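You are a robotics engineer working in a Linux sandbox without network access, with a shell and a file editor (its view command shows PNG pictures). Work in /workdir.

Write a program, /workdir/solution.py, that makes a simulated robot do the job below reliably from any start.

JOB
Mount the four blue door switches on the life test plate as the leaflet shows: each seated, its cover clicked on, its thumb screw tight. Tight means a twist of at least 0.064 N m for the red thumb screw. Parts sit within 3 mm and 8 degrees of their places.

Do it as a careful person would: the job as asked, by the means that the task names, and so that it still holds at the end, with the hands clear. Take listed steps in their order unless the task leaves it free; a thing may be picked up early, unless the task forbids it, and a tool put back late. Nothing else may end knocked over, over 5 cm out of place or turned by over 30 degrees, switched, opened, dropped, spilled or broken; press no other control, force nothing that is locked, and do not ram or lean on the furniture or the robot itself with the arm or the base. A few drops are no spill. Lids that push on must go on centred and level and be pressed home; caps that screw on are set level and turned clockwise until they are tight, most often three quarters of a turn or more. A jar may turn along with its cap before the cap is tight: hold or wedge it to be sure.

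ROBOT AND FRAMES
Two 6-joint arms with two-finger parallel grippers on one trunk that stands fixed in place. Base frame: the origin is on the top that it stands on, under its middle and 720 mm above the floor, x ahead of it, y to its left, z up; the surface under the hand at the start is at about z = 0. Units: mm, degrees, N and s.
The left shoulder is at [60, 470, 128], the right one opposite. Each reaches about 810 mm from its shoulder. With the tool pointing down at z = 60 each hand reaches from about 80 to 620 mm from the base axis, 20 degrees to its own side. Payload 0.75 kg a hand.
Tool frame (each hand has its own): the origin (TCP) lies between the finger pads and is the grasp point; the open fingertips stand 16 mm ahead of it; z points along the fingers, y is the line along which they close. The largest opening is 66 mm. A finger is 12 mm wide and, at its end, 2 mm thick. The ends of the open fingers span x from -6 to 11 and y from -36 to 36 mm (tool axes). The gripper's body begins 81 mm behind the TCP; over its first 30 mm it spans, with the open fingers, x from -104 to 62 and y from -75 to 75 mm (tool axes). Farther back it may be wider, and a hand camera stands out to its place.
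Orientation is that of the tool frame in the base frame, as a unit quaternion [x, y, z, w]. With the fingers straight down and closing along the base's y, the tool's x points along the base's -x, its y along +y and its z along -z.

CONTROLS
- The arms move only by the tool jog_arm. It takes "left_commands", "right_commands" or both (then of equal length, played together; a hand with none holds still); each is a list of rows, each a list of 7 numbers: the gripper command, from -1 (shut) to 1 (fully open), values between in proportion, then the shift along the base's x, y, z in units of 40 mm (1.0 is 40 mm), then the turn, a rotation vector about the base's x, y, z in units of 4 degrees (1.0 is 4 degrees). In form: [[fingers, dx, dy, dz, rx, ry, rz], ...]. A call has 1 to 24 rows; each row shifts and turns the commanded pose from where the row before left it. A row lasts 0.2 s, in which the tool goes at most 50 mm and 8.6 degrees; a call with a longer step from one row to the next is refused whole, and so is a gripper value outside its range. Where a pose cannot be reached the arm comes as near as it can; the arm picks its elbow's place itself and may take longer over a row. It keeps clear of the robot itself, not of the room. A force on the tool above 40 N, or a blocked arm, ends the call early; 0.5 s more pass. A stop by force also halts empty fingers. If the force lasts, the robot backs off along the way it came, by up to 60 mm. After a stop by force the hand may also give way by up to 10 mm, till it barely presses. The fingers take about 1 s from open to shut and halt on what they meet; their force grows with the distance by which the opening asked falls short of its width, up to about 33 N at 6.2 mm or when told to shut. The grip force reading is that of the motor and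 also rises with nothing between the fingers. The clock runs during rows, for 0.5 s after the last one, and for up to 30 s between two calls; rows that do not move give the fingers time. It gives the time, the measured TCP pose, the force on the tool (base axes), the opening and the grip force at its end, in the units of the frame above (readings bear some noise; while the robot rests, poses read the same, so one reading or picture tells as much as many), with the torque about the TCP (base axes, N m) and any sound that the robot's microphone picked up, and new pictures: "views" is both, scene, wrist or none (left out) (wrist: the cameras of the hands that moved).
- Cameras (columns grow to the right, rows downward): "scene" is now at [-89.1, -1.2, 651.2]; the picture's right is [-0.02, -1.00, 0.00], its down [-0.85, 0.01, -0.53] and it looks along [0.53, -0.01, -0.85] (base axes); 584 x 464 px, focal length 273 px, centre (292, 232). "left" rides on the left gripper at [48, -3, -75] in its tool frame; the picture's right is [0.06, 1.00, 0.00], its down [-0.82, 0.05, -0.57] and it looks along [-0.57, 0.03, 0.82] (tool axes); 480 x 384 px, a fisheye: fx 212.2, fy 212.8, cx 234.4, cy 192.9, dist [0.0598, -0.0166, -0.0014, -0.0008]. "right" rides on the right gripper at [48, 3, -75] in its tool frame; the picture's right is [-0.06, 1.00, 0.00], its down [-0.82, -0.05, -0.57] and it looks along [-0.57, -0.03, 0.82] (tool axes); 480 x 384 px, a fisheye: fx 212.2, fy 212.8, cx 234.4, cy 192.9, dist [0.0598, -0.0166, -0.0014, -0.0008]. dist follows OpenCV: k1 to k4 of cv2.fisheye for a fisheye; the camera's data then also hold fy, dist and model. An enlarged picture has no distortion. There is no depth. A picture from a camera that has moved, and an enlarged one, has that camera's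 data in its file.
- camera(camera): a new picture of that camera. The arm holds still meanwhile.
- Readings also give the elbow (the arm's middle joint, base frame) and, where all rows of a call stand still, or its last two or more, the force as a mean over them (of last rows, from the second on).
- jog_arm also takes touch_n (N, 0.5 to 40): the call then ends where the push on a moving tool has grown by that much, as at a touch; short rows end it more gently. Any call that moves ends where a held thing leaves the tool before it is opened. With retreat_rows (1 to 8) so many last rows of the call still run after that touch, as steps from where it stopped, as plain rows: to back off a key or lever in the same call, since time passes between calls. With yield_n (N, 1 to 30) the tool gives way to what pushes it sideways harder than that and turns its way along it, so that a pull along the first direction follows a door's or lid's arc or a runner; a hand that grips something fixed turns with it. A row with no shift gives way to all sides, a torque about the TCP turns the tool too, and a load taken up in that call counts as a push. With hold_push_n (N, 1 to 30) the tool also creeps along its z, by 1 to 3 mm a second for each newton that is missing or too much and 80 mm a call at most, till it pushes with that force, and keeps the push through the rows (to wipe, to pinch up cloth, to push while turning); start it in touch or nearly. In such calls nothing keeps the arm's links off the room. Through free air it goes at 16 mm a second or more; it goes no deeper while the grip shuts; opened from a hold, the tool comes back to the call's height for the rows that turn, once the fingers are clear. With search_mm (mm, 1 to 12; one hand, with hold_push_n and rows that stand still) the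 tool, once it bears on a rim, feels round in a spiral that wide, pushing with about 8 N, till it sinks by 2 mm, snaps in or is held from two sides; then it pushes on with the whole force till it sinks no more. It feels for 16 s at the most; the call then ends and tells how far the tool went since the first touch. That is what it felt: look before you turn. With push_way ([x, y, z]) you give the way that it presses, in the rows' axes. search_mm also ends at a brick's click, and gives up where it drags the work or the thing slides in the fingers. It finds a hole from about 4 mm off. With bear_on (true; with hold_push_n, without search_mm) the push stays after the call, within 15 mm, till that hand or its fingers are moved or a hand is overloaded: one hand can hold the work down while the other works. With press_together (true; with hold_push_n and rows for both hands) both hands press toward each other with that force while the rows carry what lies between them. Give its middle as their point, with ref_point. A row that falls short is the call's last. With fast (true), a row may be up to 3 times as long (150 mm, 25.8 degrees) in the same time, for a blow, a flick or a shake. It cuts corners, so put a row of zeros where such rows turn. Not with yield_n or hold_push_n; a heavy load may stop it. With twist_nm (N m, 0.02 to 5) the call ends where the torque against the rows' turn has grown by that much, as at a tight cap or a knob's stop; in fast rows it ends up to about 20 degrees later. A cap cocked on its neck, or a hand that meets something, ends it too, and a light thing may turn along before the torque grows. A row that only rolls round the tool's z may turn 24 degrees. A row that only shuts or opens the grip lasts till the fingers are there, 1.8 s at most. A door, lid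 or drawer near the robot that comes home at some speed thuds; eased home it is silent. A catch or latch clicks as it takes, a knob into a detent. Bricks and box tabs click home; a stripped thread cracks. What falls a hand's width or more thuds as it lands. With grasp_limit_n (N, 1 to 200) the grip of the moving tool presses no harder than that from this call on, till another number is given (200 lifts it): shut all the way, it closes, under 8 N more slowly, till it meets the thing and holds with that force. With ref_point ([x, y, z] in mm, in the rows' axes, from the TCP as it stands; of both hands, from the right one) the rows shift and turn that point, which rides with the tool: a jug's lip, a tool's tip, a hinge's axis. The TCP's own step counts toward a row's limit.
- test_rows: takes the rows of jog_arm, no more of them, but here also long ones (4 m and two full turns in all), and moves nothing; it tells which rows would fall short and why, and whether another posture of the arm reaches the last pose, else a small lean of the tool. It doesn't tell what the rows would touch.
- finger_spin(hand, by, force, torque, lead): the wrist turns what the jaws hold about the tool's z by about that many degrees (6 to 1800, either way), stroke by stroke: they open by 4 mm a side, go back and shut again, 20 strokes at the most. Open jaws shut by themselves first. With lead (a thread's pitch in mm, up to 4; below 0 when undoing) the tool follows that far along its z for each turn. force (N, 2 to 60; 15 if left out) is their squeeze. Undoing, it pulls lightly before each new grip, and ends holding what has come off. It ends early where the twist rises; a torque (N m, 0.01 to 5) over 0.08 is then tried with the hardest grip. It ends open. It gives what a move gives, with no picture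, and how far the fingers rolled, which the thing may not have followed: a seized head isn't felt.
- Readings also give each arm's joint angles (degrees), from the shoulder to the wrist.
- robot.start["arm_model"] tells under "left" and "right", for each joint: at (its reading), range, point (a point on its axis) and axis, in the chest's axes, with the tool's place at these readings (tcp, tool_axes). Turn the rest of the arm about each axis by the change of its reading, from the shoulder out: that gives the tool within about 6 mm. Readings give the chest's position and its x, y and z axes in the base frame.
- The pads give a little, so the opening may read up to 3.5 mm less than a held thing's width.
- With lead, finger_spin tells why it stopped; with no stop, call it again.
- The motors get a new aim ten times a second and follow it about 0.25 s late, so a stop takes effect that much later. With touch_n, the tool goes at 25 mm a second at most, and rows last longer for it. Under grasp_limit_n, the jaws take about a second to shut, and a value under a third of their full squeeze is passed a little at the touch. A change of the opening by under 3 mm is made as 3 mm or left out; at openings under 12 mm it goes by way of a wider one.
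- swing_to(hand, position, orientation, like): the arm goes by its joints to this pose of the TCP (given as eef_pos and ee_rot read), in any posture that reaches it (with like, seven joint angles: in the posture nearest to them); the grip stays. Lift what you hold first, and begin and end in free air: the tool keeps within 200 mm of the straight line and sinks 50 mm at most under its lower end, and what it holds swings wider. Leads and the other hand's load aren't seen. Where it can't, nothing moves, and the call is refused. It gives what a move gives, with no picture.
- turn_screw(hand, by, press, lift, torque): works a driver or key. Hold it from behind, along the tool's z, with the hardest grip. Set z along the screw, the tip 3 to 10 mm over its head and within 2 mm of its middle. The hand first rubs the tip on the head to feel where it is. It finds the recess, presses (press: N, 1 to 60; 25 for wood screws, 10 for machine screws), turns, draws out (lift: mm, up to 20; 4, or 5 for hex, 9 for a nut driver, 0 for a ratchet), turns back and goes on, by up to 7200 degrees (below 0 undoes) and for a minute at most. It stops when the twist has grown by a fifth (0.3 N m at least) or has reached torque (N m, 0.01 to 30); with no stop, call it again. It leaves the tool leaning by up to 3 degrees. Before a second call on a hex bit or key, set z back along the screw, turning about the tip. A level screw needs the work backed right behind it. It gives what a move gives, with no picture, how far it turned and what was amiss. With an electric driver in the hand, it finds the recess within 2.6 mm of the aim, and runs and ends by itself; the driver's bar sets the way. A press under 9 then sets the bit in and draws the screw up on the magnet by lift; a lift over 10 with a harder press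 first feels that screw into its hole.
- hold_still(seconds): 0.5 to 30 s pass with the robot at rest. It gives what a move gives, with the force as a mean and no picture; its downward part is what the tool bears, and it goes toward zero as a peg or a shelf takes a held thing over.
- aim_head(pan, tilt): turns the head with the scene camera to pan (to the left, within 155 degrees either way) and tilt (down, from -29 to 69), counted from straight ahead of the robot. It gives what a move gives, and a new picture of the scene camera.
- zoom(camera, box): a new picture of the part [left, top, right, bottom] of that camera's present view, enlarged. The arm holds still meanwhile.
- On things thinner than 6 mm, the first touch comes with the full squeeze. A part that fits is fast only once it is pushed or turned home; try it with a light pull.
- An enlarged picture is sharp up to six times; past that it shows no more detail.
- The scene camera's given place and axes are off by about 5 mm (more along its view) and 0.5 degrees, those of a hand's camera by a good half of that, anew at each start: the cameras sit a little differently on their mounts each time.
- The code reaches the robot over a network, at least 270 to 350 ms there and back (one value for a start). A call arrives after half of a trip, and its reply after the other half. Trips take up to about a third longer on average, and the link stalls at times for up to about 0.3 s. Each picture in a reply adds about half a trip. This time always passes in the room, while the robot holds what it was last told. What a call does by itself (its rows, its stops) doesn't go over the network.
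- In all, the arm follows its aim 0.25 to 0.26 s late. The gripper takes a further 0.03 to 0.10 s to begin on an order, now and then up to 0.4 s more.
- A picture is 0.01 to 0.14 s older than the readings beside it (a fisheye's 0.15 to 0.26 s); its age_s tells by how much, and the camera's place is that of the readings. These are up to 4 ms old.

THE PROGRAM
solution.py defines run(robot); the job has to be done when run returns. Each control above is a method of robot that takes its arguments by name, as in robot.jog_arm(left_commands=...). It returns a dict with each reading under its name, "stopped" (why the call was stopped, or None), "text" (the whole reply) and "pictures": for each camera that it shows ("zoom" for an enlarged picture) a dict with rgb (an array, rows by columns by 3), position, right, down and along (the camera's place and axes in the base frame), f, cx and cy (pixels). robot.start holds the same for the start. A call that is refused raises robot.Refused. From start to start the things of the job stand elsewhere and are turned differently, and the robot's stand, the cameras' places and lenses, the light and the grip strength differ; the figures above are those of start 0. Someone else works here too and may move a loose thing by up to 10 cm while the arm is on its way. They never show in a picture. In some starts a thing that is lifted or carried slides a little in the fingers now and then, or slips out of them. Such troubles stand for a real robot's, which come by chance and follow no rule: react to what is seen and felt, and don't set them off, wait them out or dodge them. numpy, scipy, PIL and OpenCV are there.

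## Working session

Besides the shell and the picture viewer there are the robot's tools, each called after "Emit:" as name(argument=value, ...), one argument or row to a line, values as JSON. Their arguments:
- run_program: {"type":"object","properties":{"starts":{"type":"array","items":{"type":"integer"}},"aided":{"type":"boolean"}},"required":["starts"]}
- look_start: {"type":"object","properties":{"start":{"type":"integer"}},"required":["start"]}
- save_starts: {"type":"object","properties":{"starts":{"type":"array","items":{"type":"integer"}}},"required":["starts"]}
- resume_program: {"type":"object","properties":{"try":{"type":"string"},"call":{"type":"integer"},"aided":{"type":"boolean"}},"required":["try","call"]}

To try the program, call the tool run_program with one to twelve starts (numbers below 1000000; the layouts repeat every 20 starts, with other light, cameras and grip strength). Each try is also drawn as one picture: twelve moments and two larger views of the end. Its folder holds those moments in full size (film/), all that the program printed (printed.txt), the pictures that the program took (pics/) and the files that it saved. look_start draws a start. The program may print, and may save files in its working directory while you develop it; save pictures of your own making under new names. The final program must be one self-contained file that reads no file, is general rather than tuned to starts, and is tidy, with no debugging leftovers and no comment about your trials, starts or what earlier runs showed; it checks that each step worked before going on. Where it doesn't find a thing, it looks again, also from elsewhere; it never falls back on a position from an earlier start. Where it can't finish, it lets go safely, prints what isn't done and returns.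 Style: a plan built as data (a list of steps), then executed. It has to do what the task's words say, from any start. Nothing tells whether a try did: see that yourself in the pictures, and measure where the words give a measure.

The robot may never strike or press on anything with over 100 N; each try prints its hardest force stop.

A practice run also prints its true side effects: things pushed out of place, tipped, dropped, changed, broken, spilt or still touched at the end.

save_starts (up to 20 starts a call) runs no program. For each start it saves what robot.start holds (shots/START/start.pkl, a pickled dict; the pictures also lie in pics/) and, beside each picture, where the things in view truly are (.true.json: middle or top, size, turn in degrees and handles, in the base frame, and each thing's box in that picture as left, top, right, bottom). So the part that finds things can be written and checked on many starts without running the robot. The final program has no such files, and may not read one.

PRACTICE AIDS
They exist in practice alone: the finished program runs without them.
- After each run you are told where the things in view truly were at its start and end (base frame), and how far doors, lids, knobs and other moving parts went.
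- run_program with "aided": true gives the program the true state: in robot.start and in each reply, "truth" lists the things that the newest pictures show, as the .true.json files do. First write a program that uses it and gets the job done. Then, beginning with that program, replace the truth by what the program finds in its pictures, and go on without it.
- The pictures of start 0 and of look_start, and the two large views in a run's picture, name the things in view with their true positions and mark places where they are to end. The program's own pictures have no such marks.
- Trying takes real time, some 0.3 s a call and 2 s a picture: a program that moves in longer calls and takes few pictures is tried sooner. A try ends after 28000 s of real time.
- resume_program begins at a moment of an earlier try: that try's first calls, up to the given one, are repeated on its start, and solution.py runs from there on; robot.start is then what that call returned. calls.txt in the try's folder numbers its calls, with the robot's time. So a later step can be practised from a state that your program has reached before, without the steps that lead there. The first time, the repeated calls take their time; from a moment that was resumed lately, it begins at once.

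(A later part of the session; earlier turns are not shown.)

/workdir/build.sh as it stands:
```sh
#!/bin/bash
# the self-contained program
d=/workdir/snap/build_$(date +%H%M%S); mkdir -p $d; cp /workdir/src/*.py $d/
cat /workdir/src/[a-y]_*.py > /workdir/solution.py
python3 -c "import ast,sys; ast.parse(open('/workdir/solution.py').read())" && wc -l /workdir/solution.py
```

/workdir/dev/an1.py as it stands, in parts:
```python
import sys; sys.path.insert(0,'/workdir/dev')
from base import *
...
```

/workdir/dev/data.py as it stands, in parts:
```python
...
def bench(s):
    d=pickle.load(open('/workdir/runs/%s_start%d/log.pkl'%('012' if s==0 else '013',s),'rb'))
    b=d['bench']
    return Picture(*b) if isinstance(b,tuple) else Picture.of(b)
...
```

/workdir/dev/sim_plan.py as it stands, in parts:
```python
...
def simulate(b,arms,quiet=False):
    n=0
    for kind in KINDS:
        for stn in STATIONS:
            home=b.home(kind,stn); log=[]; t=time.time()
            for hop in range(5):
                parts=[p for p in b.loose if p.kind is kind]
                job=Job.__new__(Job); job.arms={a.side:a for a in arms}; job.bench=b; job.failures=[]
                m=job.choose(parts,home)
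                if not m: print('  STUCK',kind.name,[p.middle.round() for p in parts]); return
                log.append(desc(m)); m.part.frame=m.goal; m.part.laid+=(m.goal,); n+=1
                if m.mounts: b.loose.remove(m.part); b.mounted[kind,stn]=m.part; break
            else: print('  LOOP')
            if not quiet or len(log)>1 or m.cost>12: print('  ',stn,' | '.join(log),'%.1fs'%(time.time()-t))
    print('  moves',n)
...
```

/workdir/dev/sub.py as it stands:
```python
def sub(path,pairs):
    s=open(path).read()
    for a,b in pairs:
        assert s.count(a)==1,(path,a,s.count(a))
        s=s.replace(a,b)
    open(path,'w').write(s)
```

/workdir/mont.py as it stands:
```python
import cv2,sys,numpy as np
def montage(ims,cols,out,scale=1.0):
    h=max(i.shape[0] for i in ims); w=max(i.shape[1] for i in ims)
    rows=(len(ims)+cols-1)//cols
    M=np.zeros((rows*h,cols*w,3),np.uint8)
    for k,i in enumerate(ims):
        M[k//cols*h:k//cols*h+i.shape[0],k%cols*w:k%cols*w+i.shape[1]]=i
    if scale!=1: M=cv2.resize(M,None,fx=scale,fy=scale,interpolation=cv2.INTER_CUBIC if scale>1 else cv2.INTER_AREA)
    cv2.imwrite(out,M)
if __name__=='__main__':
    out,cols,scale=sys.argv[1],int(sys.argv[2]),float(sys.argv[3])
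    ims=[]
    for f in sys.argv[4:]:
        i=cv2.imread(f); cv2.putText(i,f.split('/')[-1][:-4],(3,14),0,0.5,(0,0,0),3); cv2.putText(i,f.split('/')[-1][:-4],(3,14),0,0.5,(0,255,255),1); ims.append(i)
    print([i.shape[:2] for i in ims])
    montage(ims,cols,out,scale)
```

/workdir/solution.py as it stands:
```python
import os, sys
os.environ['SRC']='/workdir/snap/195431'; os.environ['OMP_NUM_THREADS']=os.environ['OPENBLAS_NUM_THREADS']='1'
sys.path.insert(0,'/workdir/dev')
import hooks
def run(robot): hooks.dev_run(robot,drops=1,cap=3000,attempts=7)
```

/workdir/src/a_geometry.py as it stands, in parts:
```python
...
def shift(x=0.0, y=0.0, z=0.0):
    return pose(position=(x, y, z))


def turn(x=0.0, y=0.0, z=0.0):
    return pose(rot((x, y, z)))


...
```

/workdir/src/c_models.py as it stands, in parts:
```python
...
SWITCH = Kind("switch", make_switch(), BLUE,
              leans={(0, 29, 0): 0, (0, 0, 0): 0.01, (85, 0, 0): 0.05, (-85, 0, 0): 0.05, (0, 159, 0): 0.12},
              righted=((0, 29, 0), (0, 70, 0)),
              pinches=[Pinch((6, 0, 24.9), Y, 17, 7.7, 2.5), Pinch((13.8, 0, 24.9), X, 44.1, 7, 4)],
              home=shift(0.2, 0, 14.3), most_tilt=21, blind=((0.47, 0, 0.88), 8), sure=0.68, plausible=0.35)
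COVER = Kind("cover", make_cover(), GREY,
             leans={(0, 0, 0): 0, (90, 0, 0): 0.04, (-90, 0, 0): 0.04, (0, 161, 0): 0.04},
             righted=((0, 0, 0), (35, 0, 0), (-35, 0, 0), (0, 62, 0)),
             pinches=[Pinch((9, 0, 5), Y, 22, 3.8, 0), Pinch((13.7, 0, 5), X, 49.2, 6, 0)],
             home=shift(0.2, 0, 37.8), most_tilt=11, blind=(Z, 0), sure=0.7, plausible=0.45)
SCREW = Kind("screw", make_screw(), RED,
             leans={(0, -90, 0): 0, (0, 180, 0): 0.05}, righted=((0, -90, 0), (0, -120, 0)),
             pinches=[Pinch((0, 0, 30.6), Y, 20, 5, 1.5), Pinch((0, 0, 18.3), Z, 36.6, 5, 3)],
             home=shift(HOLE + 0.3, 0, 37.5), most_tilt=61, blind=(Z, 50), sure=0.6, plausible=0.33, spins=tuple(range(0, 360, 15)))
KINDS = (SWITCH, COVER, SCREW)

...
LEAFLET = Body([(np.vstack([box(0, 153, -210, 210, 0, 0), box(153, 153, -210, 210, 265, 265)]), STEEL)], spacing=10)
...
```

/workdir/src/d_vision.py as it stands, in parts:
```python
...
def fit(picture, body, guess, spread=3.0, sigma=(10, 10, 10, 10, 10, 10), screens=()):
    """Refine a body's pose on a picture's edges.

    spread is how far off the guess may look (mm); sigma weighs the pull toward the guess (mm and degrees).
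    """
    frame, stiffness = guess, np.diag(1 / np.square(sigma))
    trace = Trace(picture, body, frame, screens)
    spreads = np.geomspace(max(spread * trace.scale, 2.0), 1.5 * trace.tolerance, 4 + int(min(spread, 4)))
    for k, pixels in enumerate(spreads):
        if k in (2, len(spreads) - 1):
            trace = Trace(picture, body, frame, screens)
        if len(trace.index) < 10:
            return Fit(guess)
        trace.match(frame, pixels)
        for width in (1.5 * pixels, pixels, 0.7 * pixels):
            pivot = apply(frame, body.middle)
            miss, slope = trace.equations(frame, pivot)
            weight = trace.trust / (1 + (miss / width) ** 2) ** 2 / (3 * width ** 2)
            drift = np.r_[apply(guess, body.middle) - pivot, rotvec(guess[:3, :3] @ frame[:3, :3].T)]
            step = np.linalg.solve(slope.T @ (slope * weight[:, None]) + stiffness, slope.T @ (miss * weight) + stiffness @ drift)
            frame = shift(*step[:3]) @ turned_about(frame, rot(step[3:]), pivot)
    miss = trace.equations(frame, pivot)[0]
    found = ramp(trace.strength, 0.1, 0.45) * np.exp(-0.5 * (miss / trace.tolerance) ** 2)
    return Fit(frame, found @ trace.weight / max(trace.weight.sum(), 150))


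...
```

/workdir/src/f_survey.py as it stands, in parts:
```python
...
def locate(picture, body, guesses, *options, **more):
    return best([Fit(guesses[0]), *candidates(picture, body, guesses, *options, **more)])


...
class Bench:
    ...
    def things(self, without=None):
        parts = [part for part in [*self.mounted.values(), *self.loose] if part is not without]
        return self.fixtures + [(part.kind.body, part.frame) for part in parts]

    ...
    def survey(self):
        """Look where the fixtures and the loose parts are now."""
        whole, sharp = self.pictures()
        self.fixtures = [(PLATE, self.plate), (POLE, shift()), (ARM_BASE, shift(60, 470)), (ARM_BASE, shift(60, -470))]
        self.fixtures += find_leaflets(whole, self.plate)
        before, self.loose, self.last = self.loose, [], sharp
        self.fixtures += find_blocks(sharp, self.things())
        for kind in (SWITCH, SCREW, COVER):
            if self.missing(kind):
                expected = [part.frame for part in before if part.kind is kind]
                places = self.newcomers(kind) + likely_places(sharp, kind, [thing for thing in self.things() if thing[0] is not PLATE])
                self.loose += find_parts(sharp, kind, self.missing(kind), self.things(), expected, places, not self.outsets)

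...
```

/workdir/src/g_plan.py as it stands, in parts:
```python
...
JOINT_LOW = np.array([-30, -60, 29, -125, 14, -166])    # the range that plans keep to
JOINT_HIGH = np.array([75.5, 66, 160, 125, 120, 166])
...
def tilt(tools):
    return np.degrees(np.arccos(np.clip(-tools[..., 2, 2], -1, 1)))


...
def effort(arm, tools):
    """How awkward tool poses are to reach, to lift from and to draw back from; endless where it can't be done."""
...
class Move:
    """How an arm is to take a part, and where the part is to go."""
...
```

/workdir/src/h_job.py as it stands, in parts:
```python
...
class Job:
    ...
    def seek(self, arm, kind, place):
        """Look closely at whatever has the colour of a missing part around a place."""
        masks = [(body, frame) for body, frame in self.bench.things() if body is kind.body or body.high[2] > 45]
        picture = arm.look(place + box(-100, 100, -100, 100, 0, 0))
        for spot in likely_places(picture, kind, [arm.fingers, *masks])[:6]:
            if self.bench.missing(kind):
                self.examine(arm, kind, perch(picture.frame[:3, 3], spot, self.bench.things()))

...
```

```bash
cd /workdir; cat > /tmp/e.py <<'EOF'
import sys; sys.path.insert(0,'/workdir/dev')
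from sub import sub
sub('/workdir/src/c_models.py',[("(90, 0, 0): 0.04, (-90, 0, 0): 0.04","(121, 3, 0): 0.04, (-121, 3, 0): 0.04")])
sub('/workdir/src/h_job.py',[("""        masks = [(body, frame) for body, frame in self.bench.things() if body is kind.body or body.high[2] > 45]
""","""        masks = [(body, frame) for body, frame in self.bench.things()
                 if body is kind.body or body.high[2] > 45 or (kind is COVER and body.stuff == [DARK])]
""")])
EOF
python3 /tmp/e.py; cd dev; (timeout 570 python3 reg1.py 038 cover,switch,screw inspect 0/4 > /tmp/r0.txt 2>&1 & timeout 570 python3 reg1.py 038 cover,switch,screw inspect 1/4 > /tmp/r1.txt 2>&1; wait); cat /tmp/r0.txt /tmp/r1.txt | sort | awk '{k=substr($2,1,2); d=$5-$3; if(d<-0.06||d>0.06||$5<0.55) print; else {s[k]+=d; n[k]++}} END{for(k in s) print k,n[k],s[k]/n[k]}'
```

```text
50/k0424_inspect co(184,171,6|160) 0.70 co(184,172,6|160) 0.57
50/k0798_inspect sc(449,221,9|89) 0.41 sc(449,221,9|89) 0.43
51/k0232_inspect co(421,-124,5|161) 0.06 co(421,-124,5|161) 0.06
51/k0392_inspect co(266,236,38|106) 0.64 co(279,251,34|120) 0.48
51/k0396_inspect co(263,255,39|95) 0.71 co(263,251,40|96) 0.39
51/k0425_inspect co(397,239,32|109) 0.65 co(422,249,34|74) 0.51
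51/k0457_inspect co(337,232,35|91) 0.68 co(337,233,34|92) 0.45
52/k0387_inspect co(391,122,29|92) 0.60 co(409,112,38|89) 0.39
52/k0391_inspect co(383,110,31|114) 0.28 co(400,110,38|65) 0.33
52/k0439_inspect co(258,36,32|42) 0.74 co(291,53,22|132) 0.40
52/k0442_inspect co(261,35,36|58) 0.57 co(270,37,32|40) 0.41
52/k0588_inspect co(107,227,6|159) 0.59 co(107,227,6|159) 0.51
52/k1009_inspect sc(401,223,9|89) 0.11 sc(401,222,9|89) 0.12
53/k0444_inspect co(323,37,7|127) 0.57 co(325,38,9|120) 0.64
53/k0475_inspect co(337,387,6|160) 0.59 co(336,387,6|159) 0.70
54/k0221_inspect sw(291,362,8|84) 0.19 sw(291,362,8|84) 0.20
54/k0404_inspect co(340,-86,9|0) 0.45 co(341,-87,8|121) 0.66
54/k0407_inspect co(341,-85,10|90) 0.33 co(341,-87,8|121) 0.63
56/k0593_inspect sc(236,-104,9|90) 0.35 sc(236,-104,9|90) 0.55
56/k0841_inspect sc(356,-48,9|89) 0.52 sc(356,-48,9|89) 0.53
57/k0849_inspect sc(435,175,9|89) 0.39 sc(435,175,10|89) 0.60
58/k0449_inspect co(392,-185,10|90) 0.61 co(391,-193,12|73) 0.27
58/k0453_inspect co(374,-185,12|73) 0.59 co(374,-178,8|124) 0.33
58/k0476_inspect co(359,-185,10|89) 0.61 co(388,-193,12|73) 0.25
58/k0480_inspect co(340,-185,12|73) 0.60 co(347,-177,10|93) 0.29
58/k0502_inspect co(370,-188,10|161) 0.43 co(389,-189,8|121) 0.00
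59/k0554_inspect sc(411,-100,9|89) 0.38 sc(411,-100,9|89) 0.37
61/k0544_inspect co(387,13,23|130) 0.65 co(394,29,31|53) 0.49
61/k0568_inspect co(387,15,23|129) 0.68 co(396,30,29|53) 0.56
61/k0918_inspect sc(392,-81,9|89) 0.30 sc(391,-82,9|89) 0.27
sw 45 0.00555556
co 43 0.00325581
sc 33 0.00181818
```

```bash
cd /workdir; python3 mont.py /tmp/m.png 4 0.55 runs/038_start50/o0798_inspect.jpg runs/038_start59/o0554_inspect.jpg runs/038_start61/o0918_inspect.jpg runs/038_start56/o0841_inspect.jpg runs/038_start52/o1009_inspect.jpg /tmp/rg_57_k0849_inspect.jpg /tmp/rg_50_k0424_inspect.jpg runs/038_start52/o0588_inspect.jpg
```

```text
[(480, 480), (480, 480), (480, 480), (480, 480), (480, 480), (480, 480), (480, 480), (480, 480)]
```

View /tmp/m.png

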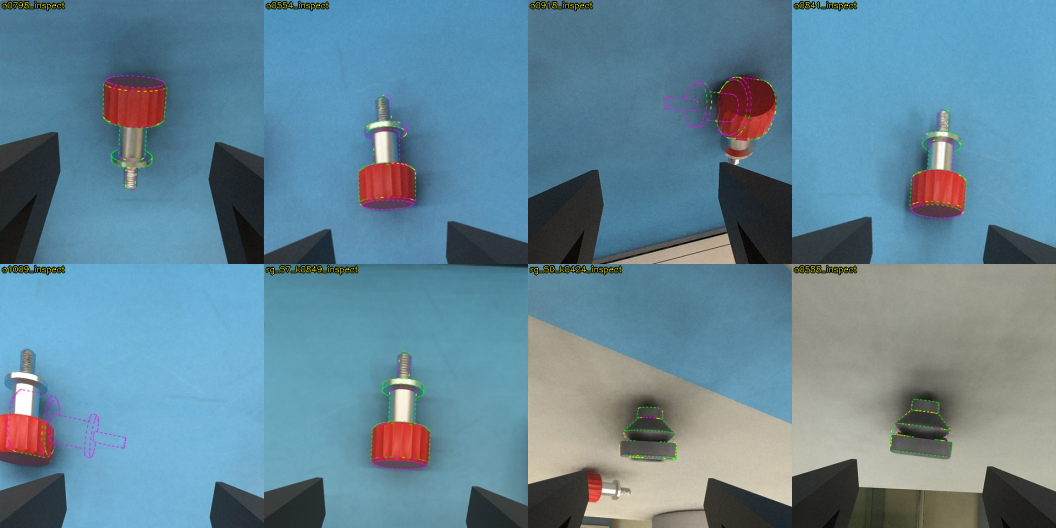

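```bash
cd /workdir; sed -i 's/max(trace.weight.sum(), 150)/max(trace.weight.sum(), 130)/' src/d_vision.py; cd dev; (timeout 570 python3 sv3.py /workdir/runs/038_* /workdir/runs/035_* > /tmp/r0.txt 2>&1 & timeout 570 python3 sv3.py /workdir/runs/034_* > /tmp/r1.txt 2>&1; wait); cat /tmp/r0.txt /tmp/r1.txt | awk '{printf "%s %s %s %s %s ",$1,$2,$3,$4,$5; for(i=6;i<=NF;i++) if($i ~ /!|^\[.[HCLT]|^.[HCLT][0-9(]/) printf "%s",$i; print ""}' | tr -d "'"
```

```text
034_start31 3s [0, 0, 0] [L(516,69),L(491,-475),C(337,246),H(411,47),T65x118(325,-304)]
034_start32 4s [0, 0, 0] [L(518,2),L(491,-472),C(235,276),H(414,49),T69x123(323,-301)]
034_start33 3s [0, 0, 0] [L(475,67),L(439,-479),C(287,244),H(361,44),T64x118(274,-307)]
034_start34 3s [0, 0, 0] [L(520,-17),L(493,-473),C(336,249),H(411,49),T64x119(323,-301)]
034_start35 4s [0, 0, 0] [L(501,38),L(497,-470),C(344,251),H(419,51),T64x121(329,-299)]
034_start37 3s [0, 0, 0] [L(493,35),L(496,-477),C(251,194),H(412,44),T65x119(328,-308)]
034_start38 3s [0, 0, 0] [L(465,150),L(497,-420),C(343,303),H(417,103),T64x118(328,-247)]
034_start39 2s [0, 0, 0] [L(513,22),L(500,-477),C(343,244),H(419,44),T65x119(332,-307)]
034_start41 3s [0, 0, 0] [L(521,37),L(494,-471),C(353,227),H(415,50),T65x120(327,-300)]
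034_start42 2s [0, 0, 0] [L(522,158),L(502,-477),C(365,251),H(421,45),T66x119(332,-306)]
034_start45 3s [0, 0, 0] [L(423,103),L(395,-472),C(243,249),H(316,49),T63x117(229,-301)]
034_start47 3s [0, 0, 0] [L(492,110),L(499,-361),C(342,361),H(416,160),T63x120(327,-191)]
```

```bash
cd /workdir/dev; cat /tmp/r0.txt | head -3; ls /workdir/runs/038_start50/sv* /workdir/runs/035_start48 | head -20; cd /workdir; ./build.sh; python3 dev/lint.py 2>&1 | tail; awk 'length>140' solution.py
```

```text
/workdir/runs/035_start48:
calls.txt
film.png
printed.txt
solution.py
1929 /workdir/solution.py
unused globals ['KINDS', 'run']
never set ['Refused', 'aim_head', 'as_matrix', 'as_quat', 'as_rotvec', 'camera', 'distortPoints', 'from_matrix', 'from_quat', 'jog_arm', 'neighbors', 'simplices', 'sliding_window_view', 'start', 'stride_tricks', 'swing_to', 'x', 'zoom']
never read []
long lines [(940, 142), (1187, 147), (1218, 144), (1282, 141)] lines 1929
    fits = [locate(picture, LEAFLET, [plate @ shift(210, y) @ turn(z=yaw) for yaw in range(-12, 13, 3)], 110, (30, 30, 3, 0.5, 1, 20), keep=2)
    return np.where(possible, 3 * (np.maximum(1 - room, 0) ** 2).sum(-1) + (tilt(tools) / 25) ** 2 + (np.maximum(22 - lowest, 0) / 8) ** 2, np.inf)
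        raised = [np.clip(end + [0, -rise, draw, 0, 0, 0], np.minimum(end, JOINT_LOW), np.maximum(end, JOINT_HIGH)) for end in (arm.read, goal)]
            costs = effort(arm, tools[usable]) + (6 * (back / depths) ** 2 + (slope / 0.25) ** 2 + 3 * is_spare + blindness * hidden)[usable]ls: cannot access '/workdir/runs/038_start50/sv*': No such file or directory
```

```bash
cd /workdir; cat > /tmp/e.py <<'EOF'
import sys; sys.path.insert(0,'/workdir/dev')
from sub import sub
sub('/workdir/src/c_models.py',[("KINDS = (SWITCH, COVER, SCREW)","KINDS = (SWITCH, SCREW, COVER)  # the easiest to see first")])
sub('/workdir/src/f_survey.py',[("for kind in (SWITCH, SCREW, COVER):","for kind in KINDS:"),
("""    fits = [locate(picture, LEAFLET, [plate @ shift(210, y) @ turn(z=yaw) for yaw in range(-12, 13, 3)], 110, (30, 30, 3, 0.5, 1, 20), keep=2)
            for y in range(-640, 300, 160)]
""","""    yaws = np.array([turn(z=yaw) for yaw in range(-12, 13, 3)])
    fits = [locate(picture, LEAFLET, plate @ shift(210, y) @ yaws, 110, (30, 30, 3, 0.5, 1, 20), keep=2) for y in range(-640, 300, 160)]
""")])
sub('/workdir/src/g_plan.py',[
("""    return np.where(possible, 3 * (np.maximum(1 - room, 0) ** 2).sum(-1) + (tilt(tools) / 25) ** 2 + (np.maximum(22 - lowest, 0) / 8) ** 2, np.inf)
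""","""    costs = 3 * (np.maximum(1 - room, 0) ** 2).sum(-1) + (tilt(tools) / 25) ** 2 + (np.maximum(22 - lowest, 0) / 8) ** 2
    return np.where(possible, costs, np.inf)
"""),
("""        raised = [np.clip(end + [0, -rise, draw, 0, 0, 0], np.minimum(end, JOINT_LOW), np.maximum(end, JOINT_HIGH)) for end in (arm.read, goal)]
""","""        raised = [np.clip(end + [0, -rise, draw, 0, 0, 0], np.minimum(end, JOINT_LOW), np.maximum(end, JOINT_HIGH))
                  for end in (arm.read, goal)]
"""),
("""            costs = effort(arm, tools[usable]) + (6 * (back / depths) ** 2 + (slope / 0.25) ** 2 + 3 * is_spare + blindness * hidden)[usable]
            moves += [Move(arm, part, pinches[k], inv(frame) @ tools[k], tools[k], openings[k], depths[k] - back[k], cost)
                      for k, cost in zip(usable, costs) if np.isfinite(cost)]
""","""            costs = 6 * (back / depths) ** 2 + (slope / 0.25) ** 2 + 3 * is_spare + blindness * hidden
            moves += [Move(arm, part, pinches[k], inv(frame) @ tools[k], tools[k], openings[k], depths[k] - back[k], cost)
                      for k, cost in zip(usable, costs[usable] + effort(arm, tools[usable])) if np.isfinite(cost)]
""")])
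EOF
python3 /tmp/e.py; ./build.sh; python3 dev/lint.py 2>&1 | tail -4; cd dev; (timeout 500 python3 sim_plan.py 0 1 2 4 5 2>&1 | tail -8 | cut -c1-220 & timeout 200 python3 sv3.py /workdir/runs/034_start31 /workdir/runs/034_start45 | cut -c1-150; wait)
```

```text
1931 /workdir/solution.py
unused globals ['run']
never set ['Refused', 'aim_head', 'as_matrix', 'as_quat', 'as_rotvec', 'camera', 'distortPoints', 'from_matrix', 'from_quat', 'jog_arm', 'neighbors', 'simplices', 'sliding_window_view', 'start', 'stride_tricks', 'swing_to', 'x', 'zoom']
never read []
long lines [] lines 1931
                                                      ~~~~^^^
  File "/workdir/dev/sim_plan.py", line 6, in make
    b=Bench(R); B,W=bench(s),whole(s); b.pictures=lambda:(W,B)
                             ~~~~~^^^
  File "/workdir/dev/data.py", line 12, in whole
    def whole(s): return Picture.of(loadpic(sorted(_g.glob('/workdir/runs/%s_start%d/pics/*_scene.png'%('012' if s==0 else '013',s)))[-1]))
                                            ~~~~~~~~~~~~~~~~~~~~~~~~~~~~~~~~~~~~~~~~~~~~~~~~~~~~~~~~~~~~~~~~~~~~~~~~~~~~~~~~~~~~~~~~~^^^^
IndexError: list index out of range
034_start31 2s [0, 0, 0] [5.4 2.4] ['L(516,69)', 'L(491,-475)', 'C(337,246)', 'H(411,47)', 'T65x118(325,-304)'] sw(191,168,13|29) sw(256,321,11|28) sw
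034_start45 3s [0, 0, 0] [0.2 0.2] ['L(423,103)', 'L(395,-472)', 'C(243,249)', 'H(316,49)', 'T63x117(229,-301)'] sw(287,180,12|29) sw(368,171,12|29) s
```

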